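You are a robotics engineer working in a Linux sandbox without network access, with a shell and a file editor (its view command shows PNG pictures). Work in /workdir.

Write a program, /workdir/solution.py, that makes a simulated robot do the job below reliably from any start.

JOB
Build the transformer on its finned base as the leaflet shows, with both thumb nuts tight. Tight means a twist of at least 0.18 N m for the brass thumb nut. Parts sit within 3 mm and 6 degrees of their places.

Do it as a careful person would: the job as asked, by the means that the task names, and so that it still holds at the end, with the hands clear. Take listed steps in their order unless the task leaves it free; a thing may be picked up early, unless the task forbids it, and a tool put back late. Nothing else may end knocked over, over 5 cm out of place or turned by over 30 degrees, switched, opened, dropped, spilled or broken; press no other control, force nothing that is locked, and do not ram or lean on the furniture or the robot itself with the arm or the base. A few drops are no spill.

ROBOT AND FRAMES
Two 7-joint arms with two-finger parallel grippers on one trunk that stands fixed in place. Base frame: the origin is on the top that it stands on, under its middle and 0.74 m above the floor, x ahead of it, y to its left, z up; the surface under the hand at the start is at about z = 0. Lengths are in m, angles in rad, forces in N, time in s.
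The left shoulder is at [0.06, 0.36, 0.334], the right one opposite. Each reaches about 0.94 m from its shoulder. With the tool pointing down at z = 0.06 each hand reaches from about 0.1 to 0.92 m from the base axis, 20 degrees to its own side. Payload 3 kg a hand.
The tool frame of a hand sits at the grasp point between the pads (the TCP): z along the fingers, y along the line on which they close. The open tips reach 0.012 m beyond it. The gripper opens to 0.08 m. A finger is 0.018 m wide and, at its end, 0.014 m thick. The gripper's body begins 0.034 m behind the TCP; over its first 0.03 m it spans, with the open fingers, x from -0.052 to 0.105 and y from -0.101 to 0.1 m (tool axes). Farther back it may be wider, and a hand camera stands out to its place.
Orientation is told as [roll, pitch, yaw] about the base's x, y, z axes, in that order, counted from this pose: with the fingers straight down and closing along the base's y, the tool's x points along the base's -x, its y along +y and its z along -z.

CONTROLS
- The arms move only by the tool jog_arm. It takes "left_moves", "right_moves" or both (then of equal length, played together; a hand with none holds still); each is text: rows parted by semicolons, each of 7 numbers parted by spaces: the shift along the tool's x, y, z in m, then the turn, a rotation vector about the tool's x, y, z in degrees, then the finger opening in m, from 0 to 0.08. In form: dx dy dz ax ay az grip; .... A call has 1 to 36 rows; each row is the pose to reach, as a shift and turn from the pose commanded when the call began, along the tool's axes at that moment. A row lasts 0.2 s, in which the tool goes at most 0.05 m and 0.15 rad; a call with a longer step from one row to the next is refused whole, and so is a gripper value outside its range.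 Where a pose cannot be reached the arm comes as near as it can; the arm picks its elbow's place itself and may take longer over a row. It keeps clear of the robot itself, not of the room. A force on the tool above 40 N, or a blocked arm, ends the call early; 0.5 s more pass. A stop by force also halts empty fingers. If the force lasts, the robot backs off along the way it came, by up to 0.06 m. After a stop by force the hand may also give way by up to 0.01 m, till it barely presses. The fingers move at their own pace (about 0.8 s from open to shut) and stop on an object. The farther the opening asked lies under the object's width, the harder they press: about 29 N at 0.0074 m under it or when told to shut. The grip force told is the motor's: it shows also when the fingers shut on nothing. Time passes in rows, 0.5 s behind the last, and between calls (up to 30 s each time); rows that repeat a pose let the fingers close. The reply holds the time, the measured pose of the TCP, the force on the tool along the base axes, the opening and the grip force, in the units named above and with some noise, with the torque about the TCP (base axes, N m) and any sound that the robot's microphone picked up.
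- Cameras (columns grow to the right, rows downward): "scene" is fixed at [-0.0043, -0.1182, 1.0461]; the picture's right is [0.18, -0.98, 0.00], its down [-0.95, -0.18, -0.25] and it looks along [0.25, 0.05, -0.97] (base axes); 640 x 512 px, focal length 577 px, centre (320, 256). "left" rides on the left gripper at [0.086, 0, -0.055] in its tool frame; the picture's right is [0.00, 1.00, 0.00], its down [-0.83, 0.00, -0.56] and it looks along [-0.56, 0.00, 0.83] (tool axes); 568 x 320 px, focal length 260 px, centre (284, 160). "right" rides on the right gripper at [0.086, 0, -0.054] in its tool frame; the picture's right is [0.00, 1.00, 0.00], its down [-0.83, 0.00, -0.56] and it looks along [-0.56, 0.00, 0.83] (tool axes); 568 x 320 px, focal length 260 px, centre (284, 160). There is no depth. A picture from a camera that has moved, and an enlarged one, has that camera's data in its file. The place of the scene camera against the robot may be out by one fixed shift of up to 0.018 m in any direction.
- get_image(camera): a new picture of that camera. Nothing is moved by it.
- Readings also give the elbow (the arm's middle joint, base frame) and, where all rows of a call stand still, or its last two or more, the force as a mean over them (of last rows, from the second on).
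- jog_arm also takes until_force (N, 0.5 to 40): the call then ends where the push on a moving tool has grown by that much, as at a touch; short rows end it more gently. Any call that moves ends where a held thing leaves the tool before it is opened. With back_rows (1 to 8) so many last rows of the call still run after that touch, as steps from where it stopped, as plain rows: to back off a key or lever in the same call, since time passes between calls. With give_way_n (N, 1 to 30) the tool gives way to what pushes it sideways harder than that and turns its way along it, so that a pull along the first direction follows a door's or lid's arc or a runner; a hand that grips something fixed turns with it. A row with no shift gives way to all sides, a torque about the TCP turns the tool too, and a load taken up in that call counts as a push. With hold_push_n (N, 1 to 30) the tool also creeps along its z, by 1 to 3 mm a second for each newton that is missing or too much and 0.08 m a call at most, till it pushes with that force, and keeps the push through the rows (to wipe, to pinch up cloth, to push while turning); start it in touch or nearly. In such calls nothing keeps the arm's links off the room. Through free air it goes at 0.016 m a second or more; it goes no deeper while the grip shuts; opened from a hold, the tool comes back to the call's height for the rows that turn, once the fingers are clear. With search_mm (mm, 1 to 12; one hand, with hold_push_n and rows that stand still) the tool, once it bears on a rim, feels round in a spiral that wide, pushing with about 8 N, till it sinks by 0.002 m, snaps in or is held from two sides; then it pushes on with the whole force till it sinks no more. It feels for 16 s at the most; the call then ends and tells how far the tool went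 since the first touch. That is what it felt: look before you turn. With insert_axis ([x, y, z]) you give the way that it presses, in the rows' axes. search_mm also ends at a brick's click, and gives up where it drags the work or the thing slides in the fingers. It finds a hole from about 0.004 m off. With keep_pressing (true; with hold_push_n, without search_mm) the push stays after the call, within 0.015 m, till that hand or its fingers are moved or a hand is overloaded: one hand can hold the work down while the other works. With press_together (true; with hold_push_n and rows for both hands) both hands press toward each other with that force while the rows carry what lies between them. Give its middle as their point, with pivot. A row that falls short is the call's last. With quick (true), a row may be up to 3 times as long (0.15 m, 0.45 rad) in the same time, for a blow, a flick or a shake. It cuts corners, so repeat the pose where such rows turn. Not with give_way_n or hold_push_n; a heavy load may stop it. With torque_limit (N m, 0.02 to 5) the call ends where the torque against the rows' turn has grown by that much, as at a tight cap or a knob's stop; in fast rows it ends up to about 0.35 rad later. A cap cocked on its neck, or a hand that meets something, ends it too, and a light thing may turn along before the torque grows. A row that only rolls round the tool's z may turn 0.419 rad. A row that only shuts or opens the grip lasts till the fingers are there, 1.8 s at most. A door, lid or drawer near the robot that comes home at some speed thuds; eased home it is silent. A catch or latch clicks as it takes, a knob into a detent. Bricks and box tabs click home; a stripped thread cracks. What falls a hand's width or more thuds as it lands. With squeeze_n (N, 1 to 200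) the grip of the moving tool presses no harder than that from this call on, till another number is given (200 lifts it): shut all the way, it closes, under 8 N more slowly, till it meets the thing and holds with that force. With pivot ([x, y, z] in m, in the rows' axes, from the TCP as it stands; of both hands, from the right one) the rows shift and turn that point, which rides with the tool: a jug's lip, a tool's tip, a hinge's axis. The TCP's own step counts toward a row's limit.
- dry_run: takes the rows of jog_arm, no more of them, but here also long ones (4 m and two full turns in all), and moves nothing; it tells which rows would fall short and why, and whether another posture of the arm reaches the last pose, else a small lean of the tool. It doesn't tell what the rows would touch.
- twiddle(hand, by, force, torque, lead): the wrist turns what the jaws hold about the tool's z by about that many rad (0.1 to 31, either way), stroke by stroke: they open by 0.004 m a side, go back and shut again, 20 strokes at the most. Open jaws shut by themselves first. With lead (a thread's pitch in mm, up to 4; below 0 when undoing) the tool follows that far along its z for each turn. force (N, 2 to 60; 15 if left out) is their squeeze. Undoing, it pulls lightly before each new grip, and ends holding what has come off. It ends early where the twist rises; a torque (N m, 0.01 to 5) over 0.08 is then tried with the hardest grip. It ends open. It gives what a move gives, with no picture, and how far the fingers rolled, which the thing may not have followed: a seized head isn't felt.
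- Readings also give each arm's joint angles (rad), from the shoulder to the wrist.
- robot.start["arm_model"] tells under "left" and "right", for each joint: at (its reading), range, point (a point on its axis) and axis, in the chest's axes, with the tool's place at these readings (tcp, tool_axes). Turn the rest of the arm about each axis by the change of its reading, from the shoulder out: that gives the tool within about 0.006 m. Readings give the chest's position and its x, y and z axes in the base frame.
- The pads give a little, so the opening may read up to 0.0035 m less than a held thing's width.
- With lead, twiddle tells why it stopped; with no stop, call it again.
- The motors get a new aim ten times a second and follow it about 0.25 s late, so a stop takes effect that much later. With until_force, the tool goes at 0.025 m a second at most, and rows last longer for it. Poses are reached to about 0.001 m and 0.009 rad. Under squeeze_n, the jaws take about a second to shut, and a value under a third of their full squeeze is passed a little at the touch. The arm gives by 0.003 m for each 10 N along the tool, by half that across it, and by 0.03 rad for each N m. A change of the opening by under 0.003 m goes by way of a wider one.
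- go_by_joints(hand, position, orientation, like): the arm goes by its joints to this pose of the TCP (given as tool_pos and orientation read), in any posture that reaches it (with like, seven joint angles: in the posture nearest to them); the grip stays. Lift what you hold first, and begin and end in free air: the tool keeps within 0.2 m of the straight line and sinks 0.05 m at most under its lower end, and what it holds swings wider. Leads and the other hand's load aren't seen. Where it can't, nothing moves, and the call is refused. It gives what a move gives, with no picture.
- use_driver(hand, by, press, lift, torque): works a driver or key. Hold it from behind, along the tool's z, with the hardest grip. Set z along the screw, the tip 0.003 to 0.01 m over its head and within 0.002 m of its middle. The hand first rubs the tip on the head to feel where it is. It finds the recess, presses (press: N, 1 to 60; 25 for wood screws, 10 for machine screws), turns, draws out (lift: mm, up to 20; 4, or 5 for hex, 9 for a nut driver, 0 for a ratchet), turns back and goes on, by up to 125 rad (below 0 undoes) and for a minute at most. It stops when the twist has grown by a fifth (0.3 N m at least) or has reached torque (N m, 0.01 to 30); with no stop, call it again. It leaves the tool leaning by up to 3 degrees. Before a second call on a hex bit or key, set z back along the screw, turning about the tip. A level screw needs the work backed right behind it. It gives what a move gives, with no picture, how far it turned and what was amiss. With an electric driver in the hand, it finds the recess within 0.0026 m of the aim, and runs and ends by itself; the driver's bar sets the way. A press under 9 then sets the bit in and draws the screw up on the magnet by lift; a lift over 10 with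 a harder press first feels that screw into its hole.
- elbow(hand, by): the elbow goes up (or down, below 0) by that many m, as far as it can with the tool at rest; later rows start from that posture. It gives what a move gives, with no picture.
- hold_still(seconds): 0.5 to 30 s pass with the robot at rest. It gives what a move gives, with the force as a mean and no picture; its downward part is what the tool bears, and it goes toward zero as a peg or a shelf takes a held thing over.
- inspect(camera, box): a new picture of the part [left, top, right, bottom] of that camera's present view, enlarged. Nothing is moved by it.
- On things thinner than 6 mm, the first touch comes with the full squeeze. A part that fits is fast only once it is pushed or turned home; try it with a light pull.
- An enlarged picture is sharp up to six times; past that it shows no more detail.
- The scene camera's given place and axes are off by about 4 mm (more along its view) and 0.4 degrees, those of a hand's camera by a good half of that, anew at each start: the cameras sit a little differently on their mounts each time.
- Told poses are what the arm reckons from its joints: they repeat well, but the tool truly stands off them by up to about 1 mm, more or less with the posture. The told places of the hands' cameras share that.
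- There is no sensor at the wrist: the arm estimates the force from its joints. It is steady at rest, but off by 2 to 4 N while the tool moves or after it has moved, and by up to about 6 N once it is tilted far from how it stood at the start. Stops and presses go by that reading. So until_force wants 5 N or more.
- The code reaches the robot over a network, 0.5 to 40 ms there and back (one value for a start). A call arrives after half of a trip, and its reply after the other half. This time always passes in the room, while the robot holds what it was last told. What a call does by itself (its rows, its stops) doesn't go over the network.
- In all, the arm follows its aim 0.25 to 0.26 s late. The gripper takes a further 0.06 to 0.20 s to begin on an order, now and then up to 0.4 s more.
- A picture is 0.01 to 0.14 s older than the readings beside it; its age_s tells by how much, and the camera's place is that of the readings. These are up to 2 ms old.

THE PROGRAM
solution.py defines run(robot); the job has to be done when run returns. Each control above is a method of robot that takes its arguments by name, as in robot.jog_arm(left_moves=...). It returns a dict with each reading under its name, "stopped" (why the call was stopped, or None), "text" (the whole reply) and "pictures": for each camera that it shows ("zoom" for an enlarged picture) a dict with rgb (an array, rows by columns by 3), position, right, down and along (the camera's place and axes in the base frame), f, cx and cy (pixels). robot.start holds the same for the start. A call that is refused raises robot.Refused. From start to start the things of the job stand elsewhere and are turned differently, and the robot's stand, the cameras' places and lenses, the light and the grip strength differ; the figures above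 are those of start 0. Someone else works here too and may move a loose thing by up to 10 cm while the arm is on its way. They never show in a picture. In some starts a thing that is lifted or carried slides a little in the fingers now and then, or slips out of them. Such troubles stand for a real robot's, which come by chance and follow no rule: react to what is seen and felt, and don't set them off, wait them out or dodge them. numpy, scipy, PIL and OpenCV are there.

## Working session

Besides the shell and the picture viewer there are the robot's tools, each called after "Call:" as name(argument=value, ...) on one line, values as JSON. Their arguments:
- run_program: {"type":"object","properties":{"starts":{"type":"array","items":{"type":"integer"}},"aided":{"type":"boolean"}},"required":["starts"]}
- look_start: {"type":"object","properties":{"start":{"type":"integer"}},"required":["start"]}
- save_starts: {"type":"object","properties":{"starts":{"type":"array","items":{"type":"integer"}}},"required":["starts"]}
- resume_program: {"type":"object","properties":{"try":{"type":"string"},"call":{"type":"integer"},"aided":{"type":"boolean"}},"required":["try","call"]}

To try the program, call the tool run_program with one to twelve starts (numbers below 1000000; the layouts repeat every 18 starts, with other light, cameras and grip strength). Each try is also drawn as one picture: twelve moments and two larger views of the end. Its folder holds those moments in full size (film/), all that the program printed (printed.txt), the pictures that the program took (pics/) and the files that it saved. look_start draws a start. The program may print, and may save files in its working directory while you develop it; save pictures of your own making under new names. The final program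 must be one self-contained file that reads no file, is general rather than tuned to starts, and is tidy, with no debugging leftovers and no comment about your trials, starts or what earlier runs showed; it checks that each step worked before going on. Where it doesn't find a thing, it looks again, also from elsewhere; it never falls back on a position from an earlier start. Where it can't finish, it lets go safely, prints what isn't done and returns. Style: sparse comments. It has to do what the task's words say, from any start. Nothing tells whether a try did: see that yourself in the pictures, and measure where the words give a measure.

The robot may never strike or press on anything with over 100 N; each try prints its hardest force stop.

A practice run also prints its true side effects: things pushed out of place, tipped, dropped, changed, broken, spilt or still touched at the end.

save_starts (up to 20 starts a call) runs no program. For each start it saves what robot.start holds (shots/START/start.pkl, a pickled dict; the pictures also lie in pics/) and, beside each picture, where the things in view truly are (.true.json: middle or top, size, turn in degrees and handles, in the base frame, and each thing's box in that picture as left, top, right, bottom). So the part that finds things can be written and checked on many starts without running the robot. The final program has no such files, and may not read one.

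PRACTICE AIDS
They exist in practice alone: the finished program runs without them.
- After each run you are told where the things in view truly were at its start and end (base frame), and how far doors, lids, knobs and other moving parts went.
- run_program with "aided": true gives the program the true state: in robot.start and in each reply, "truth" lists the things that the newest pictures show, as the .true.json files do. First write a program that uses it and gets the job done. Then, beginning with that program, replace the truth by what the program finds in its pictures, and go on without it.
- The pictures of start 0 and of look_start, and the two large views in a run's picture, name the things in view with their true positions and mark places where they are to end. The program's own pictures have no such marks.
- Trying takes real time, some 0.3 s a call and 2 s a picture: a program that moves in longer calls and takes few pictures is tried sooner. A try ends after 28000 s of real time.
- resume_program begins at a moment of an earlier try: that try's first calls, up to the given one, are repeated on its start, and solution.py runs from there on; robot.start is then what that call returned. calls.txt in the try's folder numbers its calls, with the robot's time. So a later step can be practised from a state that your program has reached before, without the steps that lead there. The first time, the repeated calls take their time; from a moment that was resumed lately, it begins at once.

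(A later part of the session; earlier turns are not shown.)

```bash
cd /workdir && ls && cat mk.sh && wc -l src/* && cat src/a_kin.py src/c_mot.py
```

```text
data
mk.sh
my
ov.sh
pics
runs
shots
solution.py
src
src_old1
src_old2
src_old3
src_old4
start0
#!/bin/bash
cd /workdir; cat src/[a-z]_*.py "$@" > solution.py; python3 -m py_compile solution.py && python3 -c "import solution"; rm -rf go.txt dev.txt fits.pkl __pycache__
  229 src/a_kin.py
  273 src/b_vis.py
  260 src/c_mot.py
  141 src/d_find.py
  192 src/e_cell.py
  294 src/f_plan.py
  418 src/g_job.py
 1807 total
"""Builds the transformer: lower core, yellow coil, blue coil, upper core, clamp bar, two thumb nuts."""
import cv2
import numpy as np
from scipy.linalg import block_diag
from scipy.spatial.transform import Rotation

PI = np.pi
UP = np.array([0.0, 0.0, 1.0])
TOOL_DOWN = np.diag([-1.0, 1.0, -1.0])
CAMERA_AT = np.array([0.0858, 0.0, -0.055])
CAMERA_AXES = np.array([[0, 1, 0], [-0.8271, 0, -0.5621], [-0.5621, 0, 0.8271]]).T


class Trouble(Exception):
    """A step that did not work out."""


# ---------------------------------------------------------------- geometry

def unit(v):
    return v / np.maximum(np.linalg.norm(v, axis=-1, keepdims=True), 1e-12)


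def dot(a, b):
    return np.sum(a * b, axis=-1)


def turn(vector):
    return Rotation.from_rotvec(vector).as_matrix()


def pose(R=np.eye(3), p=(0, 0, 0)):
    T = np.eye(4)
    T[:3, :3], T[:3, 3] = R, p
    return T


def shift(x=0.0, y=0.0, z=0.0):
    return pose(p=(x, y, z))


def spin(x=0.0, y=0.0, z=0.0):
    return pose(turn([x, y, z]))


def flat(x, y, yaw, z=0.0):
    return pose(turn([0, 0, yaw]), (x, y, z))


def inv(T):
    return pose(T[:3, :3].T, -T[:3, :3].T @ T[:3, 3])


def apply(T, points):
    return np.asarray(points) @ T[:3, :3].T + T[:3, 3]


def rotvec(T):
    return Rotation.from_matrix(T[:3, :3]).as_rotvec()


def righting(v):
    """The rotation vector that sets a direction upright."""
    return unit(np.cross(v, UP)) * np.arccos(np.clip(v[2], -1, 1))


def tool_pose(point, yaw, pitch=0.0, roll=0.0):
    """Tool at a point. A positive pitch raises the camera's side; roll leans it along the closing line."""
    return pose(turn([0, 0, yaw]) @ TOOL_DOWN, point) @ spin(y=pitch) @ spin(x=roll)


def box(T, lo, hi):
    lo, hi = np.array(lo, float), np.array(hi, float)
    return T @ shift(*(lo + hi) / 2), (hi - lo) / 2


def moved(T, boxes):
    return [(T @ S, half) for S, half in boxes]


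def box_distance(points, boxes):
    best = np.full(points.shape[:-1], 1.0)
    for T, half in boxes:
        d = np.abs((points - T[:3, 3]) @ T[:3, :3]) - half
        outside = np.maximum(d, 0)
        best = np.minimum(best, np.sqrt(dot(outside, outside)) + np.minimum(d.max(-1), 0))
    return best


# ---------------------------------------------------------------- arm model

UPPER_ARM, FOREARM, ELBOW_OFFSET, WRIST_OFFSET, HAND_LENGTH = 0.316, 0.384, 0.0825, 0.088, 0.207
LINKS = [(0, 0, 0), (0, 0, -1), (0, UPPER_ARM, 1), (ELBOW_OFFSET, 0, 1), (-ELBOW_OFFSET, FOREARM, -1),
         (0, 0, 1), (WRIST_OFFSET, 0, 1)]
# link (-1 is the foot), centre and radius
ARM_BALLS = np.array([
    (-1, 0, 0, -.32, .078), (-1, 0, 0, -.28, .068), (-1, 0, 0, -.23, .062), (-1, -.08, .04, -.31, .06),
    (-1, -.08, -.04, -.31, .06), (-1, -.07, 0, -.26, .06),
    (0, 0, 0, -.17, .058), (0, 0, -.005, -.12, .058), (0, 0, -.045, -.07, .056), (0, 0, -.075, 0, .058),
    (0, 0, -.025, 0, .06),
    (1, 0, 0, .025, .06), (1, 0, 0, .075, .058), (1, 0, -.07, .045, .056), (1, 0, -.12, 0, .057), (1, 0, -.17, 0, .057),
    (2, 0, 0, -.1, .058), (2, .035, .02, -.05, .055), (2, .08, .06, 0, .054), (2, .08, .02, 0, .054),
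    (3, 0, 0, .02, .054), (3, 0, 0, .06, .054), (3, -.05, .04, .025, .055), (3, -.08, .095, 0, .056),
    (4, 0, 0, -.23, .055), (4, 0, .045, -.18, .045), (4, 0, .075, -.13, .032), (4, 0, .087, -.08, .032),
    (4, 0, .082, 0, .05), (4, 0, .03, 0, .05),
    (5, 0, 0, .0, .05), (5, .045, 0, 0, .045), (5, .088, .038, 0, .046), (5, .088, -.015, 0, .046),
    (6, 0, 0, .07, .046)])
ARM_LINK = ARM_BALLS[:, 0].astype(int)
HAND_BALLS = np.array(
    [(0, y, -.054, .022) for y in np.linspace(-.081, .081, 9)]
    + [(0, y, -.085, .026) for y in np.linspace(-.076, .076, 7)]
    + [(-.04, y, z, .014) for y in (-.007, .007) for z in (-.055, -.072)]
    + [(.045, 0, -.082, .012), (.065, 0, -.073, .012), (.092, 0, -.06, .023)])


def hand_balls(opening):
    """The gripper as balls (x, y, z, radius) in the tool's frame; the last twelve are the fingers."""
    half = opening / 2
    fingers = [(x, s * (half + y), z, r) for s in (-1, 1) for x in (-.003, .003)
               for y, z, r in ((.007, -.008, .008), (.007, .005, .007), (.017, -.024, .009))]
    return np.vstack([HAND_BALLS, fingers])


class Kinematics:
    def __init__(self, start, side):
        model = start['arm_model'][side]
        self.mirror = 1.0 if side == 'right' else -1.0
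        self.shoulder = np.array(start['chest position']) + model['point'][1]
        self.low, self.high = np.array(model['range']).T
        self.sign = np.array([self.mirror, 1, self.mirror, -1, self.mirror, -1, self.mirror])
        self.zero = np.array([0, 0, 0, 0, 0, PI, 0])

    def frames(self, q):
        """Axes and origins of the foot, the seven links and the tool, for rows of joint readings."""
        angles = np.atleast_2d(q) * self.sign + self.zero
        n = len(angles)
        x, y, z = (np.tile(e, (n, 1)) for e in np.eye(3))
        p = np.tile(self.shoulder, (n, 1))
        axes, origins = [np.stack([x, y, z], -1)], [p]
        for (a, d, twist), angle in zip(LINKS, angles.T):
            p = p + a * x
            if twist:
                y, z = twist * z, -twist * y
            c, s = np.cos(angle)[:, None], np.sin(angle)[:, None]
            x, y = c * x + s * y, c * y - s * x
            p = p + d * z
            axes.append(np.stack([x, y, z], -1))
            origins.append(p)
        axes.append(np.stack([-x, -y, z], -1))
        origins.append(p + HAND_LENGTH * z)
        return np.stack(axes, 1), np.stack(origins, 1)

    def tool(self, q):
        R, p = self.frames(q)
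        return pose(R[0, -1], p[0, -1])

    def balls(self, q, carried):
        """Centres and radii of the arm's balls, followed by the given ones that ride with the tool."""
        R, p = self.frames(q)
        link = np.r_[ARM_LINK + 1, np.full(len(carried), 8)]
        local = np.vstack([ARM_BALLS[:, 1:], carried])
        return np.einsum('nbij,bj->nbi', R[:, link], local[:, :3]) + p[:, link], local[:, 3]

    def postures(self, T, count=72):
        """Joint readings that give the pose, sampled over the last joint's range."""
        last = np.linspace(self.low[6] + .03, self.high[6] - .03, count) * self.mirror
        x6 = -np.cos(last)[:, None] * T[:3, 0] + np.sin(last)[:, None] * T[:3, 1]
        z6 = np.cross(T[:3, 2], x6)
        reach = T[:3, 3] - HAND_LENGTH * T[:3, 2] - WRIST_OFFSET * x6 - self.shoulder
        distance, w = np.linalg.norm(reach, axis=1), unit(reach)
        e = ELBOW_OFFSET
        a, b = UPPER_ARM * FOREARM - e * e, -e * (UPPER_ARM + FOREARM)
        found = []
        with np.errstate(invalid='ignore', divide='ignore'):
            bend = (distance ** 2 - UPPER_ARM ** 2 - FOREARM ** 2 - 2 * e * e) / (2 * np.hypot(a, b))
            q4 = np.arctan2(b, a) - np.arccos(bend)
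            c, s = np.cos(q4)[:, None], np.sin(q4)[:, None]
            wx = (e - e * c - FOREARM * s) / distance[:, None]
            wz = (UPPER_ARM - e * s + FOREARM * c) / distance[:, None]
            along = dot(w, z6)[:, None]
            e1 = unit(z6 - along * w)
            k = (c * wz - s * wx) / (s * wz + c * wx) * along / np.sqrt(1 - along ** 2)
            for swing in (1, -1):
                n = k * e1 + swing * np.sqrt(1 - k * k) * np.cross(w, e1)
                x3, z3 = wx * w + wz * n, wz * w - wx * n
                x4, z5 = c * x3 + s * z3, c * z3 - s * x3
                x5 = np.cross(z5, z6)
                q5 = np.arctan2(-dot(x5, np.cross(x4, z5)), dot(x5, x4))
                q6 = np.arctan2(dot(x6, z5), dot(x6, x5))
                for lean in (1, -1):
                    q1, q2 = np.arctan2(lean * z3[:, 1], lean * z3[:, 0]), lean * np.arccos(z3[:, 2])
                    x2 = np.c_[np.cos(q1) * np.cos(q2), np.sin(q1) * np.cos(q2), -np.sin(q2)]
                    q3 = np.arctan2(x3[:, 1] * np.cos(q1) - x3[:, 0] * np.sin(q1), dot(x3, x2))
                    found.append(np.c_[q1, q2, q3, q4, q5, (q6 + 1) % (2 * PI) - 1, last])
            q = (np.vstack(found) - self.zero) * self.sign
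            return q[self.slack(q) > .025]

    def rolled(self, q, angle):
        return q + angle * self.mirror * np.eye(7)[6]

    def slack(self, q):
        return np.minimum(q - self.low, self.high - q).min(-1)


POLE = [box(np.eye(4), (-.022, -.022, 0), (.022, .022, 1.0))]
POST_FOOT = [box(spin(z=k * PI / 3), (-.048, -.028, 0), (.048, .028, .07)) for k in range(3)]
POST_FOOT.append(box(np.eye(4), (-.11, -.027, .074), (.08, .027, .102)))
POST = POST_FOOT + POLE
BEHIND_POST = [box(np.eye(4), (-1, -.01, 0), (0, .01, 1.0)), box(np.eye(4), (-1, -.2, .98), (.08, .06, 2))]


def ball_gap(a, ra, b, rb):
    d2 = dot(a, a)[..., :, None] + dot(b, b)[..., None, :] - 2 * a @ np.swapaxes(b, -1, -2)
    return (np.sqrt(np.maximum(d2, 0)) - ra[:, None] - rb).min((-1, -2))


def body_gap(centres, radii, other):
    """Spare distance of an arm (rows of balls) from itself, the post and the other arm."""
    link = np.r_[ARM_LINK, np.full(len(radii) - len(ARM_LINK), 7)]
    forearm = np.zeros(len(link), bool)
    forearm[np.flatnonzero(link == 4)[:3]] = True
    pairs = [(link >= 4, link == -1, .033), (link >= 4, link == 0, .03), (link >= 5, link == 1, .028),
             (link == 7, forearm, .025)]
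    gaps = [ball_gap(centres[:, a], radii[a], centres[:, b], radii[b]) - margin for a, b, margin in pairs]
    moving = link >= 1
    gaps.append((box_distance(centres[:, moving], POST + BEHIND_POST) - radii[moving]).min(1) - .004)
    column = np.arange(len(other[1])) < np.searchsorted(ARM_LINK, 1)
    gaps.append(ball_gap(centres[:, moving], radii[moving], other[0], other[1] + np.where(column, .034, .047)))
    return np.min(gaps, 0)


# ---------------------------------------------------------------- motion

OPEN = 0.08
PARK = np.array([-1.3, -0.3, 0.0, 2.05, 0.0, 1.6, 0.0])
EASY = np.array([0.0, 0.0, 0.0, 2.1, 0.0, 1.0, -0.8])
TRAVEL_GAP, TRAVEL_HEIGHT, TRAVEL_FOLD = 0.025, 0.125, 2.8
NOTHING = np.zeros((0, 4))


class Arm:
    """One arm with its gripper and camera. The cell tells it what stands in the room."""

    def __init__(self, cell, side):
        self.cell, self.side = cell, side
        self.kin = Kinematics(cell.robot.start, side)
        self.nominal_mount = pose(Rotation.from_matrix(CAMERA_AXES).as_matrix(), CAMERA_AT)
        self.mount, self.calibrated = self.nominal_mount, False
        self.grip, self.load, self.in_hand = OPEN, None, None
        self.random = np.random.default_rng(1)
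        self.read(cell.robot.start)

    @property
    def other(self):
        return next(arm for arm in self.cell.arms if arm is not self)

    @property
    def busy(self):
        return np.abs(self.q - PARK)[1:].max() > .3

    def read(self, reply):
        side = self.side
        self.T = pose(Rotation.from_euler('xyz', reply[side + '_orientation']).as_matrix() @ TOOL_DOWN, reply[side + '_tool_pos'])
        self.q = np.array(reply[side + '_joint angles'])
        self.width, self.squeeze = reply[side + '_gripper_width'], reply[side + '_finger_force']

    def act(self, control, **arguments):
        reply = getattr(self.cell.robot, control)(**arguments)
        for arm in self.cell.arms:
            arm.read(reply)
        return reply

    # ---- clearance

    def carried(self):
        load = NOTHING if self.load is None else self.load.shape.balls(self.in_hand)
        return np.vstack([hand_balls(self.width), load])

    def bulk(self, q=None):
        centres, radii = self.kin.balls(self.q if q is None else q, self.carried())
        return centres[0], radii

    def gaps(self, q, boxes, carried, other):
        """For rows of joint angles: the distance to the things in the room, the height, and the spare distance to the robot."""
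        centres, radii = self.kin.balls(q, carried)
        first = np.searchsorted(ARM_LINK, 2)
        outer, r = centres[:, first:], radii[first:]
        return np.c_[(box_distance(outer, boxes) - r).min(1), (outer[..., 2] - r).min(1), body_gap(centres, radii, other)]

    def postures(self, poses, boxes):
        """Clear postures at the first pose from which the arm can jog through the others, with their ease."""
        other = self.other.bulk(self.other.parking(poses[-1]))
        start = q = ease = None
        for T in poses:
            found = self.kin.postures(T)
            if q is not None and len(found):
                *tilt, roll = rotvec(inv(last) @ T)
                apart = np.abs(found[None] - self.kin.rolled(q, roll)[:, None]).max(2)
                near = apart.min(1) < .15 + 4 * np.linalg.norm(T[:3, 3] - last[:3, 3]) + 1.5 * np.linalg.norm(tilt) + .3 * abs(roll)
                found, start, ease = found[apart.argmin(1)[near]], start[near], ease[near]
            if not len(found):
                return np.zeros((0, 7)), np.zeros(0)
            centres, radii = self.kin.balls(found, hand_balls(.05))
            links = slice(np.searchsorted(ARM_LINK, 2), len(ARM_LINK))
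            room = np.minimum(box_distance(centres[:, links], boxes), centres[:, links, 2]) - radii[links]
            spare = np.minimum(body_gap(centres, radii, other), room.min(1) - .02)
            here = np.minimum(np.minimum(spare / .025, self.kin.slack(found) / .3), 1)
            fold = TRAVEL_FOLD if q is None else np.where(np.abs(found[:, 2]) < .8, 2.92, 2.82)
            here[(found[:, 3] > fold) | (found[:, 3] < .6)] = -1
            start, ease = (found, here) if q is None else (start, np.minimum(ease, here))
            q, start, ease, last = found[ease > 0], start[ease > 0], ease[ease > 0], T
            if not len(q):
                break
        return start, ease

    def posture(self, poses):
        q, ease = self.postures(poses, self.cell.obstacles())
        if not len(q):
            return None
        return q[np.argmax(ease - .06 * np.linalg.norm(q - EASY, axis=1) - .06 * np.linalg.norm(q - self.q, axis=1))]

    def roll_room(self):
        """How far back and ahead the open hand can roll."""
        q = self.kin.rolled(self.q, np.arange(-58, 59)[:, None] * .1)
        gaps = self.gaps(q, self.cell.furniture(), hand_balls(.04), self.other.bulk())[:, ::2] - [.012, 0]
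        gaps -= np.minimum(gaps.max(0) - .002, 0)
        slack = np.minimum(q - self.kin.low, self.kin.high - q)[:, 6]
        spare = np.minimum(gaps.min(1), (slack - .2) * .05)
        room = []
        for way in (-1, 1):
            passable = np.cumprod(spare[58::way] > min(spare[58], 0) - .003)
            room.append(way * .1 * max(np.flatnonzero(passable * spare[58::way] > 0), default=0))
        return room

    # ---- long moves, by the joints

    def route(self, goal):
        """Joint angles that lead round everything to a goal, found by growing a tree of free moves from each end."""
        boxes, carried, other = self.cell.obstacles(), self.carried(), self.other.bulk()
        ends, wanted = np.array([self.q, goal]), np.array([TRAVEL_GAP, TRAVEL_HEIGHT, .01])
        lacking, tips = np.minimum(self.gaps(ends, boxes, carried, other) - wanted, 0), self.kin.frames(ends)[1][:, -1]

        def free_share(a, b):
            q = np.linspace(a, b, int(np.abs(b - a).max() / .04) + 3)
            near = np.clip(1.8 - np.linalg.norm(self.kin.frames(q)[1][:, -1:] - tips, axis=2) / .15, 0, 1)
            least = wanted + (near[..., None] * lacking).min(1) - .002
            return np.cumprod((self.gaps(q, boxes, carried, other) >= least).all(1)).mean()

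        if free_share(*ends) == 1:
            return [goal]
        low, high = self.kin.low + .12, self.kin.high - .12
        low[3], high[3] = .7, TRAVEL_FOLD - .05
        trees = [[[end]] for end in ends]
        for k in range(1500):
            centre = self.q + np.clip(self.random.uniform(-.5, 1.5), 0, 1) * (goal - self.q)
            target = np.clip(centre + self.random.normal(0, self.random.uniform(.2, min(.6 + k / 200, 1.6)), 7), low, high)
            for tree in trees[::(-1) ** k]:
                path = tree[np.argmin(np.linalg.norm(np.array([path[-1] for path in tree]) - target, axis=1))]
                share = free_share(path[-1], target)
                if share < 1:
                    target = path[-1] + .7 * share * (target - path[-1])
                    if np.abs(target - path[-1]).max() < .08:
                        break
                tree.append(path + [target])
            else:
                if share == 1:
                    return self.pull_taut(trees[0][-1] + trees[1][-1][-2::-1], free_share)[1:]
        raise Trouble(f'no clear way for the {self.side} arm')

    def pull_taut(self, path, free_share):
        for _ in range(25 * (len(path) - 2)):
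            i = self.random.integers(1, len(path) - 1)
            a, b = path[i - 1], path[i + 1]
            q = path[i] + self.random.uniform(0, 1, 7) ** 2 * ((a + b) / 2 - path[i])
            if len(path) > 3 and free_share(a, b) == 1:
                del path[i]
            elif free_share(a, q) == 1 and free_share(q, b) == 1:
                path[i] = q
        return path

    def travel(self, goal):
        for node in self.route(goal):
            hops = int(np.ceil(np.max(np.abs(node - self.q) / [.8, .8, .8, .8, 1, 1, 2])))
            for q in np.linspace(self.q, node, hops + 1)[1:]:
                self.hop(q)

    def hop(self, q):
        T = self.kin.tool(q)
        angles = Rotation.from_matrix(T[:3, :3] @ TOOL_DOWN).as_euler('xyz')
        try:
            self.expect_free(self.act('go_by_joints', hand=self.side, position=T[:3, 3].tolist(),
                                      orientation=angles.tolist(), like=q.tolist()))
        except self.cell.robot.Refused:
            for between in np.linspace(self.q, q, 4)[1:]:
                self.move(self.kin.tool(between), .045, .02)

    def parking(self, T):
        """The posture that leaves the other hand the most room at a pose: the shoulder is narrowest from behind."""
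        x, y, _ = T[:3, 3] - self.kin.shoulder
        if np.hypot(x, y) < .33:
            return np.r_[np.clip(np.arctan2(self.kin.mirror * y, x) - PI, -2.7, PARK[0]), PARK[1:]]
        return PARK if self.busy else self.q

    def park(self, q=PARK):
        if np.abs(self.q - q).max() > .15:
            self.travel(q)

    def go(self, poses):
        """Goes to the first pose, in a posture that suits the others too."""
        q = self.posture(poses)
        if q is None:
            raise Trouble(f'a pose is beyond the {self.side} arm')
        self.other.park(self.other.parking(poses[-1]))
        self.travel(q)

    def gets_to(self, T):
        try:
            self.go([T])
        except Trouble:
            return False
        return True

    # ---- short moves, in straight lines

    def rows(self, target, pace):
        change = inv(self.T) @ target
        step = np.r_[change[:3, 3], rotvec(change)]
        count = int(np.clip(np.ceil(max(np.linalg.norm(step[:3]) / pace, np.linalg.norm(step[3:]) / .13)), 1, 35))
        step[3:] = np.degrees(step[3:])
        return '; '.join(' '.join('%.5f' % v for v in (*step * min(k / count, 1), self.grip)) for k in range(1, count + 2))

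    def jog(self, target, pace=.03, **options):
        return self.act('jog_arm', **{self.side + '_moves': self.rows(target, pace)}, **options)

    def move(self, target, pace=.03, tolerance=.003):
        for _ in range(2):
            self.expect_free(self.jog(target, pace))
            if np.linalg.norm(self.T[:3, 3] - target[:3, 3]) < tolerance:
                return
        raise Trouble(f'the {self.side} arm fell short')

    def feel_to(self, target):
        """Goes gently to a pose; a touch at the very end is only the table, and the hand eases off it."""
        touched = self.jog(target, .004, until_force=8)['stopped']
        if np.linalg.norm(self.T[:3, 3] - target[:3, 3]) > .0035:
            raise Trouble(f'the {self.side} hand did not get there')
        if touched:
            self.jog(shift(z=.0015) @ self.T)

    def roll(self, angle, advance=0.0):
        """Turns the hand about its own axis and advances it along that; tells the twist against the turn."""
        shares = np.linspace(0, 1, int(abs(angle) / .4) + 2)[1:]
        rows = ['0 0 %.5f 0 0 %.3f %.5f' % (advance * s, np.degrees(angle) * s, self.grip) for s in shares]
        reply = self.act('jog_arm', **{self.side + '_moves': '; '.join(rows)})
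        self.expect_free(reply)
        return -self.T[:3, 2] @ reply[self.side + '_wrist_torque']

    def press(self, force, rows, **options):
        still = '; '.join(['0 0 0 0 0 0 %.5f' % self.grip] * rows)
        return self.act('jog_arm', **{self.side + '_moves': still}, hold_push_n=force, **options)

    def expect_free(self, reply):
        if reply['stopped']:
            raise Trouble(f'the {self.side} arm was stopped: {reply["stopped"]}')

    def set_grip(self, opening, **options):
        self.grip = float(np.clip(opening, 0, OPEN))
        return self.jog(self.T, **options)

    # ---- the camera

    def view(self, points=None):
        """A picture from this hand, enlarged round some points if any are given."""
        width, height, f = self.cell.lens[self.side]
        zoom = 1
        if points is not None:
            q = apply(inv(self.T @ self.mount), points)
            uv = np.clip(f * q[:, :2] / np.maximum(q[:, 2:], .01) + [width / 2, height / 2], 0, [width, height])
            zoom = np.clip(np.min([width, height] / (np.ptp(uv, axis=0) + 4)), 1, 6)
        if zoom < 1.15:
            picture = self.cell.robot.get_image(camera=self.side)['pictures'][self.side]
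        else:
            half = np.array([width, height]) / zoom / 2
            middle = np.clip((uv.min(0) + uv.max(0)) / 2, half, [width, height] - half)
            corners = [int(round(v)) for v in (*(middle - half), *(middle + half))]
            picture = self.cell.robot.inspect(camera=self.side, box=corners)['pictures']['zoom']
        axes = np.c_[picture['right'], picture['down'], picture['along']] @ self.nominal_mount[:3, :3].T
        holder = pose(Rotation.from_matrix(axes).as_matrix(), self.T[:3, 3])
        return View(picture, holder, self.mount, finger_boxes(holder, self.width))
```

```bash
cd /workdir && cat src/e_cell.py src/f_plan.py
```

```text
# ---------------------------------------------------------------- what is known of the work place

STOCK = {BASE: 1, YELLOW: 1, BLUE: 1, BAR: 1, CORE: 2, NUT: 2}
# side, the camera's x, y and z, the tool's yaw and pitch
STATIONS = [('left', .25, .2, .48, 0, .25), ('left', .27, .2, .48, 0, .7), ('right', .27, -.2, .48, 0, .7),
            ('right', .27, -.22, .48, 0, .25), ('right', .22, -.05, .42, .6, .9), ('right', .3, -.5, .45, -.5, .75),
            ('right', .45, -.4, .45, .4, .35), ('left', .22, .08, .42, -.6, .9), ('left', .3, .5, .45, .5, .75),
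            ('left', .45, .5, .45, -.4, .35), ('left', .35, 0, .45, -1.2, .6)]


class Thing:
    def __init__(self, shape, T):
        self.shape, self.T = shape, T

    @property
    def middle(self):
        return apply(self.T, self.shape.middle)

    @property
    def corners(self):
        return apply(self.T, self.shape.corners)


def camera_pose(point, distance, yaw, pitch):
    """The tool's pose that has its camera look at a point from a distance."""
    T = tool_pose((0, 0, 0), yaw, pitch)
    return shift(*(point - apply(T, CAMERA_AT + distance * CAMERA_AXES[:, 2]))) @ T


def hand_gap(T, opening, boxes):
    balls = hand_balls(opening)
    return (box_distance(apply(T, balls[:, :3]), boxes) - balls[:, 3]).min()


class Cell:
    def __init__(self, robot):
        self.robot = robot
        self.lens = {side: (*picture['rgb'].shape[1::-1], picture['f']) for side, picture in robot.start['pictures'].items()}
        self.arms = [Arm(self, side) for side in ('left', 'right')]
        self.leaflet, self.things, self.built = None, [], {}
        self.heading = EYE[:3, 0]

    def known(self, shape):
        return [thing for thing in self.things if thing.shape is shape]

    def missing(self, shape):
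        others = [*self.built.values(), *(arm.load for arm in self.arms if arm.load)]
        return STOCK[shape] - sum(thing.shape is shape for thing in self.things + others)

    @property
    def base(self):
        return self.known(BASE)[0]

    def standing(self, without=None):
        bases = [base for base in self.known(BASE) if base is not without]
        stack = [Thing(part.shape, base.T @ part.T) for base in bases for part in self.built.values() if part is not without]
        return [thing for thing in self.things if thing is not without] + stack

    def riders(self, shape):
        return [b for part in self.built.values() for b in part.shape.boxes(part.T)] if shape is BASE else []

    def furniture(self):
        if self.leaflet is None:
            return [box(EYE, (.33, -.35, 0), (1, .55, LEAFLET_HEIGHT)), box(EYE, (.68, -2, 0), (2, 2, 2))]
        rear = max(apply(self.leaflet, (LEAFLET_DEPTH, s * LEAFLET_WIDTH / 2, 0))[0] for s in (-1, 1))
        return leaflet_boxes(self.leaflet) + [box(EYE, (max(.66, rear), -2, 0), (2, 2, 2))]

    def obstacles(self, without=None):
        return self.furniture() + [b for thing in self.standing(without)
                                   for b in (BASE.boxes(thing.T) if thing.shape is BASE else [thing.shape.hull(thing.T)])]

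    def screens(self, without=None):
        return POST + [b for thing in self.standing(without) for b in thing.shape.boxes(thing.T)]

    # ---- looking

    def look(self, arm, points=None):
        view = arm.view(points)
        view.load = [] if arm.load is None else arm.load.shape.boxes(view.holder @ arm.in_hand)
        boxes = POST_FOOT + view.load + ([] if self.leaflet is None else leaflet_boxes(self.leaflet))
        boxes += [box(shift(*a.kin.shoulder[:2]), (-.15, -.098, 0), (.05, .098, .02)) for a in self.arms]
        balls = [a.kin.balls(a.q, NOTHING if a is arm else a.carried()) for a in self.arms]
        view.hidden = hidden_mask(view, boxes, (np.vstack([c[0] for c, _ in balls]), np.concatenate([r for _, r in balls])))
        view.colours = colour_masks(view)
        return view

    def observe(self, arm, view=None):
        """Forgets things that are no longer where they were, and looks for those that are missing."""
        view = self.look(arm) if view is None else view
        for thing in list(self.things):
            own = thing.shape.boxes(thing.T)[:1 if thing.shape is BASE else None]
            shown = (draw(np.zeros(view.hidden.shape, np.uint8), view, own) > 0) & ~view.hidden
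            area = np.prod(np.sort(thing.shape.size)[:2]) * view.pixels_per_m(thing.middle) ** 2
            if view.inside(view.project(thing.middle)) and shown.sum() > .3 * area and view.colours['any'][shown].mean() < .45:
                self.things.remove(thing)
        for shape in STOCK:
            for spot in spots(view, shape, self.explained(view))[:4] if self.missing(shape) > 0 else []:
                if self.missing(shape) > 0:
                    close = self.look(arm, spot + SIGNS * (.015 + shape.size.max() / 2))
                    close.hidden |= self.explained(close)
                    T = recognise(close, shape, spot, self.screens() + close.load, self.riders(shape))
                    if T is not None and box_distance(apply(T, shape.middle), self.obstacles() + POST) > .003:
                        self.things.append(Thing(shape, T))
                        self.put(self.things[-1], shape.grounded(T))

    def put(self, thing, T):
        """Notes a thing's pose. The base looks the same both ways round, so it keeps the heading that it had."""
        if thing.shape is BASE:
            thing.T = level(BASE, T) @ spin(z=PI * (T[:3, 0] @ self.heading < 0))
            self.heading = thing.T[:3, 0]
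        else:
            thing.T = thing.shape.grounded(level(thing.shape, T))

    def explained(self, view, without=None):
        boxes = [(T, half + .002) for thing in self.standing(without) for T, half in thing.shape.boxes(thing.T)]
        return draw(np.zeros(view.hidden.shape, np.uint8), view, boxes) > 0

    def survey(self, wanted=tuple(STOCK)):
        views = []
        stations = STATIONS + STATIONS[:4]
        busy = [arm.side for arm in self.arms if arm.busy]
        if self.leaflet is not None and len(busy) == 1:
            stations = sorted(STATIONS[:4], key=lambda s: s[0] != busy[0]) + stations[4:]
        for side, x, y, z, yaw, pitch in stations:
            if self.leaflet is not None and not any(self.missing(shape) > 0 for shape in wanted):
                return
            arm = next(arm for arm in self.arms if arm.side == side)
            if not arm.gets_to(camera_pose(np.array([x, y, z]), 0, yaw, pitch)):
                continue
            if self.leaflet is None:
                views.append(self.look(arm))
                self.leaflet = find_leaflet(views)
            if self.leaflet is not None:
                self.observe(arm)

    def refit(self, arm, thing, view=None, reach=.004, changes=(EYE,)):
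        """Measures a known thing anew, which may have moved in one of some ways; one that has gone is looked for."""
        view = self.look(arm, thing.corners) if view is None else view
        best, most = None, .5
        for change in changes:
            guess = thing.shape.grounded(thing.T @ change)
            T, share, _ = fit([view], thing.shape, guess, lying(guess), self.screens(thing) + view.load, reach, self.riders(thing.shape))
            if share > most:
                best, most = T, share
            if most > .75:
                break
        if best is None:
            self.things.remove(thing)
            self.observe(arm)
            raise Trouble(f'the {thing.shape.name} is not where it was')
        self.put(thing, best)

    def identify(self, arm, thing):
        """Makes sure from close by that a thing lies the way that it was thought to."""
        view = self.look(arm, thing.middle + SIGNS * (.015 + thing.shape.size.max() / 2))
        view.hidden |= self.explained(view, thing)
        T = recognise(view, thing.shape, thing.middle, self.screens(thing))
        if T is not None and not same_pose(thing.shape, T, thing.T, .01, .15):
            self.put(thing, thing.shape.grounded(T))
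            return False
        self.refit(arm, thing, view, .008)
        return True

    def face_base(self, arm, yaw, pitch, aside=0.0):
        """Turns the hand's camera on the base from about some side, if the arm can do that."""
        heading = np.arctan2(*(self.base.middle - arm.kin.shoulder)[1::-1])
        for spare in (0, -.3, .3, -.6, .6):
            T = camera_pose(apply(self.base.T, (0, 0, PLATE_TOP)), .24, heading / 2 + yaw + spare, pitch) @ shift(y=aside)
            if hand_gap(T, OPEN, self.obstacles()) > .025 and arm.gets_to(T):
                return True
        return False

    def calibrate(self, arm):
        """Finds how the hand's camera sits on its mount, from several views of the base."""
        base = self.base
        sides = ((-1.6, 0, .05), (-.8, .5, -.07), (0, 0, 0), (.8, .5, .07), (1.6, 0, -.05))
        views = [self.look(arm, base.corners + SIGNS * .015) for side in sides if self.face_base(arm, *side)]
        screens, riders, mount = self.screens(base), self.riders(BASE), arm.mount
        seen = (recognise(view, BASE, apply(base.T, (0, 0, PLATE_TOP)), screens, riders) for view in views[::-1])
        T = next((T for T in seen if T is not None), None) if len(views) > 2 else None
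        for reach in (.01, .003, .003) if T is not None else ():
            T, share, change = fit(views, BASE, T, block_diag(lying(T), play(.003, .006)), screens, reach, riders)
            mount = mount @ change
            for view in views:
                view.camera = view.holder @ mount
        if T is None or share < .6:
            self.things.remove(base)
            raise Trouble('the base was not made out')
        arm.mount, arm.calibrated = mount, True
        self.put(base, T)


# ---------------------------------------------------------------- planning

class Step:
    """A part, its seat on the base, the height at which it first meets its guide, and the grasp that suits the seat."""

    def __init__(self, name, shape, bottom, entry, height, offset=0.0, pitch=0.0, x=0.0, rest=0):
        self.name, self.shape, self.entry = name, shape, entry
        self.seat = shift(x, 0, bottom) @ shape.rests[rest]
        self.seats = [self.seat @ S for S in shape.symmetries if S[2, 2] > 0]
        self.grasp = inv(self.seat) @ tool_pose((x - offset, 0, bottom + height), 0, pitch)
        self.high = STUD_TOP + .03 - bottom


COIL_SEAT, BAR_SEAT = PLATE_TOP + YOKE, PLATE_TOP + 2 * CORE_HEIGHT
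STEPS = [Step('lower core', CORE, PLATE_TOP, .0067, .032, .002, -.21),
         Step('yellow coil', YELLOW, COIL_SEAT, .0226, .0145, .0135),
         Step('blue coil', BLUE, COIL_SEAT + .017, .0056, .023),
         Step('upper core', CORE, PLATE_TOP + CORE_HEIGHT, .0214, .034, rest=1),
         Step('clamp bar', BAR, BAR_SEAT, .018, .0145),
         Step('first nut', NUT, BAR_SEAT + .01, .008, .015, x=STUDS[0]),
         Step('second nut', NUT, BAR_SEAT + .01, .008, .015, x=STUDS[1])]


def span(shape, G):
    return np.abs(G[:3, 1]) @ shape.size if not (shape.round and abs(G[2, 1]) < .5) else shape.size[0]


def back(T, distance):
    return T @ shift(z=-distance)


def tip_height(T, opening):
    return apply(T, SIGNS * [.009, opening / 2 + .012, .012])[:, 2].min()


def headroom(T, opening):
    """How far the hand is above the table; its body has to keep farther off than the fingertips."""
    balls = hand_balls(opening)
    return min(tip_height(T, opening), (apply(T, balls[:, :3])[:, 2] - balls[:, 3] - .003 * (balls[:, 2] < -.03)).min())


def side_grasps(thing):
    """Poses of the tool, in the thing's frame, that have the pads flat on two opposite faces, each with its awkwardness."""
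    shape, R = thing.shape, thing.T[:3, :3]
    if not shape.round:
        lines = list(R.T)
    elif abs(R[2, 2]) > .99:
        lines = [R @ [np.cos(a), np.sin(a), 0] for a in np.arange(6) * PI / 6]
    else:
        lines = [R[:, 2], unit(np.cross(R[:, 2], UP))]
    for y in [s * line for line in lines for s in (1, -1) if abs(line[2]) < .45]:
        z = unit(y[2] * y - UP)
        centre = pose(np.c_[np.cross(y, z), y, z], thing.middle)
        width = span(shape, inv(thing.T) @ centre)
        length, _, top = np.abs(apply(inv(centre) @ thing.T, shape.points)).max(0)
        offsets = [0, -.005, .005] + ([] if length < .018 else [.011 - length, length - .011])
        for offset in offsets if width < .067 else []:
            for pitch in (0, -.25, -.45, -.6, .3, .55, .75, .9, 1.05):
                T = centre @ shift(offset, 0, .01 - top) @ spin(y=pitch)
                rise = max(0, .0025 - headroom(T, width + .012))
                if tip_height(T, width) + rise < thing.corners[:, 2].max() - .006:
                    yield inv(thing.T) @ shift(z=rise) @ T, abs(offset) * 12 + abs(pitch) * .3 + rise * 25


def turns(step, thing):
    """Rotations that set the thing the way up that the step needs or, from upside down, halfway there."""
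    ups = np.unique(np.round([(thing.T @ S)[:3, :3] @ step.seat[2, :3] for S in step.shape.symmetries], 5), axis=0)
    highest = ups[:, 2].max()
    if highest < -.8:
        ups = [s * axis for axis in thing.T[:3, :2].T for s in (1, -1)]
    return [righting(up) for up in ups if up[2] > highest - .3]


def release_pose(thing, G, rotation):
    """How to let go of a thing so that it settles turned by a rotation: the cost, its pose then, and its pose at rest."""
    shape, angle = thing.shape, np.linalg.norm(rotation)
    leans = np.arange(0, 1.3, .05)
    poses = [shape.grounded(pose(turn(unit(rotation) * (angle - lean))) @ shift(*-thing.middle) @ thing.T) for lean in leans]
    heights = np.array([apply(T, shape.balance)[2] for T in poses])
    toppling = max(.1, leans[np.argmax(np.diff(heights, append=0) < 0)])
    options = []
    for lean, T in zip(leans[leans < min(.82 * toppling, angle) + .01], poses):
        drop = max(0, .002 - headroom(T @ G, span(shape, G) + .014))
        options.append(((.7 * lean + 35 * drop) / toppling + 10 * heights[0], lean, shift(z=drop) @ T))
    cost, _, T = min(options)
    return cost, T, poses[0]


class Grasp:
    """An arm, the tool's pose in a thing's frame, the opening, and how far behind it the approach begins."""

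    def __init__(self, arm, thing, G, opening, run_up, merit):
        self.arm, self.thing, self.G, self.opening, self.run_up, self.merit = arm, thing, G, opening, run_up, merit
        self.rest = thing.T     # where the thing settles, if it is let go in this grasp
        self.place = None       # the grasp as it is where the thing is to be laid down first
        self.slide = None       # how the thing is to be drawn over the table instead

    def path(self):
        T = self.thing.T @ self.G
        onward = [] if self.slide is None else [shift(*self.slide / 2) @ T, shift(*self.slide) @ T]
        return [back(T, self.run_up), back(T, self.run_up / 2), T, *onward]


def stays_clear(thing, shifts, boxes, gap):
    """Whether a thing that is shifted in some ways keeps a gap from all boxes, or at least the gap that it has."""
    points = apply(thing.T, np.vstack([thing.shape.points, thing.shape.edges[::5, :3]]))
    return box_distance(points + shifts[:, None], boxes).min() > min(gap, box_distance(points, boxes).min() - .001)


class Planner:
    def __init__(self, cell):
        self.cell, self.tried, self.least_ease = cell, [], 0.0

    def approach(self, arm, thing, G, opening, boxes):
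        """The grasp with its run-up, if the hand can get there and has not failed there already."""
        T = thing.T @ G
        if any(who is arm and np.abs((T - other) * [1, 1, 1, 15]).max() < .15 for who, other in self.tried):
            return None
        gap = min(hand_gap(back(T, d), opening, boxes + POST) for d in (0, .015, .03, .05))
        for run_up in (.14, .1, .06) if gap > .003 else ():
            grasp = Grasp(arm, thing, G, opening, run_up, min(gap, .015) * 40 + run_up * 3)
            if hand_gap(back(T, run_up), OPEN, boxes + POST) > .008:
                ease = arm.postures(grasp.path(), boxes)[1].max(initial=0)
                if ease > self.least_ease:
                    grasp.merit += ease
                    return grasp
        return None

    def try_grasp(self, arm, thing, G, boxes):
        T, width = thing.T @ G, span(thing.shape, G)
        wide, narrow = np.minimum(OPEN, width + np.array([.024, .012]))
        opening = wide if hand_gap(T, wide, boxes + POST) > .005 else narrow
        lift = .006 * UP - np.arange(.01, .07, .01)[:, None] * T[:3, 2]
        if (headroom(T, narrow) < .0015 or hand_gap(T, opening, thing.shape.boxes(thing.T)) < .002
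                or not stays_clear(thing, lift, boxes + POST, .002)):
            return None
        grasp = self.approach(arm, thing, G, opening, boxes)
        if grasp:
            grasp.merit += (opening - width) * 10
        return grasp

    def seat_path(self, step, seat, in_hand):
        T = self.cell.base.T @ seat @ inv(in_hand)
        path = [shift(z=step.high) @ T, shift(z=step.high / 2) @ T, T]
        return path + [T @ spin(z=a) for a in np.arange(.5, 2.1, .5)] if step.shape.round else path

    def best_seat(self, arm, step, in_hand):
        """The best of the seat's equal turns for this arm, with its ease."""
        boxes = self.cell.furniture() + POST + [t.shape.hull(t.T) for t in self.cell.things if t.shape is not BASE]
        best = (None, 0)
        for seat in step.seats:
            path = self.seat_path(step, seat, in_hand)
            gap = min(hand_gap(T, .06, boxes) for T in path)
            ease = arm.postures(path, boxes)[1] if gap > .004 else []
            if len(ease) and ease.max() * min(gap / .02, 1) > best[1]:
                best = (seat, ease.max() * min(gap / .02, 1))
        return best

    def direct_grasps(self, step, thing, boxes, seat_ease):
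        for S in step.shape.symmetries:
            G = S @ step.grasp
            if (thing.T @ S)[2, :3] @ step.seat[2, :3] > .65 and abs((thing.T @ G)[2, 1]) < .25:
                for arm, ease in seat_ease.items():
                    grasp = self.try_grasp(arm, thing, G, boxes) if ease else None
                    if grasp:
                        grasp.merit += ease + .25 * arm.busy
                        yield grasp

    def room(self, thing, points):
        feet = [box(shift(*arm.kin.shoulder[:2]), (-.1, -.1, 0), (.1, .1, .3)) for arm in self.cell.arms]
        return box_distance(points, self.cell.obstacles(thing) + POST + feet) - np.linalg.norm(thing.shape.size) / 2

    def free_places(self, thing):
        """Level poses on open table, the roomiest and nearest first."""
        grid = np.array([(x, y, .01) for x in np.arange(.2, .53, .04) for y in np.arange(-.45, .46, .05)])
        room = self.room(thing, grid)
        merit = np.minimum(room, .1) * 6 - np.linalg.norm(grid - thing.middle, axis=1) * .3 - np.linalg.norm(grid - [.34, 0, 0], axis=1) * .5
        return [flat(*grid[i, :2], yaw) for i in np.argsort(-merit)[:14] if room[i] > .015 for yaw in np.arange(8) * PI / 4]

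    def transfers(self, thing, rotations, boxes, count):
        """The best grasps with which the thing can be laid down turned, each with its poses when let go and at rest."""
        options = []
        for G, awkward in side_grasps(thing):
            cost, release, rest = min((release_pose(thing, G, r) for r in rotations), key=lambda o: o[0])
            if cost < 3.5:
                options.append((awkward + cost, G, release, rest))
        found = []
        for cost, G, release, rest in sorted(options, key=lambda o: o[0]):
            for grasp in filter(None, (self.try_grasp(arm, thing, G, boxes) for arm in self.cell.arms)):
                grasp.merit += .15 * grasp.arm.busy - 1.5 * cost
                found.append((grasp, release, rest))
            if len(found) >= count:
                break
        return sorted(found, key=lambda f: -f[0].merit)

    def prospect(self, step, thing, boxes, seat_ease):
        """The merit of the best way to go on with a thing that has been laid somewhere, or None."""
        rotations = turns(step, thing)
        if np.linalg.norm(rotations[0]) < .1:
            onward = self.direct_grasps(step, thing, boxes, seat_ease)
        else:
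            onward = [grasp for grasp, _, _ in self.transfers(thing, rotations, boxes, 1)]
        return max((grasp.merit for grasp in onward), default=None)

    def best_place(self, step, grasp, release, rest, boxes, seat_ease):
        shape, options = grasp.thing.shape, []
        for T in self.free_places(grasp.thing):
            there = self.try_grasp(grasp.arm, Thing(shape, T @ release), grasp.G, boxes)
            merit = there and self.prospect(step, Thing(shape, T @ rest), boxes, seat_ease)
            if merit is not None:
                there.merit, there.rest = there.merit + merit, T @ rest
                options.append(there)
            if len(options) > 4:
                break
        return max(options, key=lambda g: g.merit, default=None)

    def relay(self, step, thing, seat_ease):
        """A grasp for laying the thing down elsewhere, turned the right way up if that can be done."""
        boxes = self.cell.obstacles(thing)
        for rotations in (turns(step, thing), [np.zeros(3)]):
            for grasp, release, rest in self.transfers(thing, rotations, boxes, 12)[:6]:
                grasp.place = self.best_place(step, grasp, release, rest, boxes, seat_ease)
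                if grasp.place:
                    return grasp
        return None

    def touches(self, thing, boxes):
        """Poses in which the shut fingertips rest on the thing's top, the most upright ones that can be had."""
        top, found = thing.corners[:, 2].max(), []
        faces = [(T, half) for T, half in thing.shape.boxes(thing.T) if is_level(T) and apply(T, SIGNS * half)[:, 2].max() > top - .001]
        points = {tuple(p[:2].round(3)) for T, half in faces for p in apply(T, SIGNS * np.clip(half - .006, 0, .022))}
        for pitch in (0, -.25, .3, .55, .8):
            for x, y in sorted(points):
                for yaw in np.arange(12) * PI / 6:
                    T = tool_pose((x, y, top + .003), yaw, pitch) @ shift(.009 * np.sign(pitch), 0, -.012)
                    if headroom(T, 0) > .006:
                        found += filter(None, (self.approach(arm, thing, inv(thing.T) @ T, 0.0, boxes) for arm in self.cell.arms))
            if len(found) > 8:
                break
        return found

    def draw_out(self, step, thing, seat_ease):
        """A touch with a slide that brings a hemmed-in thing to where it can be grasped."""
        boxes = self.cell.obstacles(thing)
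        slides = np.array([(d * np.cos(a), d * np.sin(a), 0) for a in np.arange(16) * PI / 8 for d in (.04, .07, .1, .14)])
        ends, shares = thing.middle + slides, np.linspace(.1, 1, 10)[:, None]
        merit = np.minimum(self.room(thing, ends), .06) * 6 - np.linalg.norm(ends - [.32, 0, 0], axis=1) - np.linalg.norm(slides, axis=1) * .5
        slides = [s for s in slides[np.argsort(-merit)] if stays_clear(thing, shares * s, boxes + POST, .012)][:14]
        touches = self.touches(thing, boxes)
        for slide in slides if touches else ():
            there = Thing(thing.shape, shift(*slide) @ thing.T)
            if self.prospect(step, there, boxes, seat_ease) is None and not self.transfers(there, [np.zeros(3)], boxes, 1):
                continue
            # A thing that is pressed near its leading edge would tip.
            for grasp in sorted(touches, key=lambda g: 25 * apply(thing.T @ g.G, .012 * UP) @ unit(slide) - g.merit):
                grasp.slide, T = slide, thing.T @ grasp.G
                sweep = [shift(*s) @ T for s in shares * slide] + [back(there.T @ grasp.G, d) for d in (.02, .04, .06)]
                if (min(hand_gap(P, 0, boxes + POST) for P in sweep) > .005
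                        and grasp.arm.postures(grasp.path() + sweep[-1:], boxes)[1].max(initial=0) > self.least_ease):
                    return grasp
        return None

    def spare_place(self, arm):
        """Where the held thing can be laid down the way up that it was taken."""
        thing, self.least_ease = arm.load, 0.0
        rest = thing.shape.grounded(shift(*-thing.middle) @ thing.T)
        for drop in (0, .005, .015):
            for T in self.free_places(thing):
                place = self.try_grasp(arm, Thing(thing.shape, shift(z=drop) @ T @ rest), inv(arm.in_hand), self.cell.obstacles())
                if place:
                    place.rest = T @ rest
                    return place
        raise Trouble(f'no room to lay the {thing.shape.name} down')

    def plan(self, step):
        """The next grasp for a step. Going by way of another place is better than straining the arm."""
        cell = self.cell
        seat_ease = {arm: self.best_seat(arm, step, inv(step.grasp))[1] for arm in cell.arms}
        if not any(seat_ease.values()):
            raise Trouble('its seat is out of reach')
        things = sorted(cell.known(step.shape), key=lambda thing: np.linalg.norm(turns(step, thing)[0]) + len(turns(step, thing)) // 4)
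        for self.least_ease in (.4, .15, 0.0):
            direct = [grasp for thing in things for grasp in self.direct_grasps(step, thing, cell.obstacles(thing), seat_ease)]
            if direct:
                return max(direct, key=lambda grasp: grasp.merit)
            for way in (self.relay, self.draw_out)[:1 + (self.least_ease < .3)]:
                for thing in things:
                    grasp = way(step, thing, seat_ease)
                    if grasp:
                        return grasp
        self.tried.clear()
        raise Trouble('no way to take hold of it')
```

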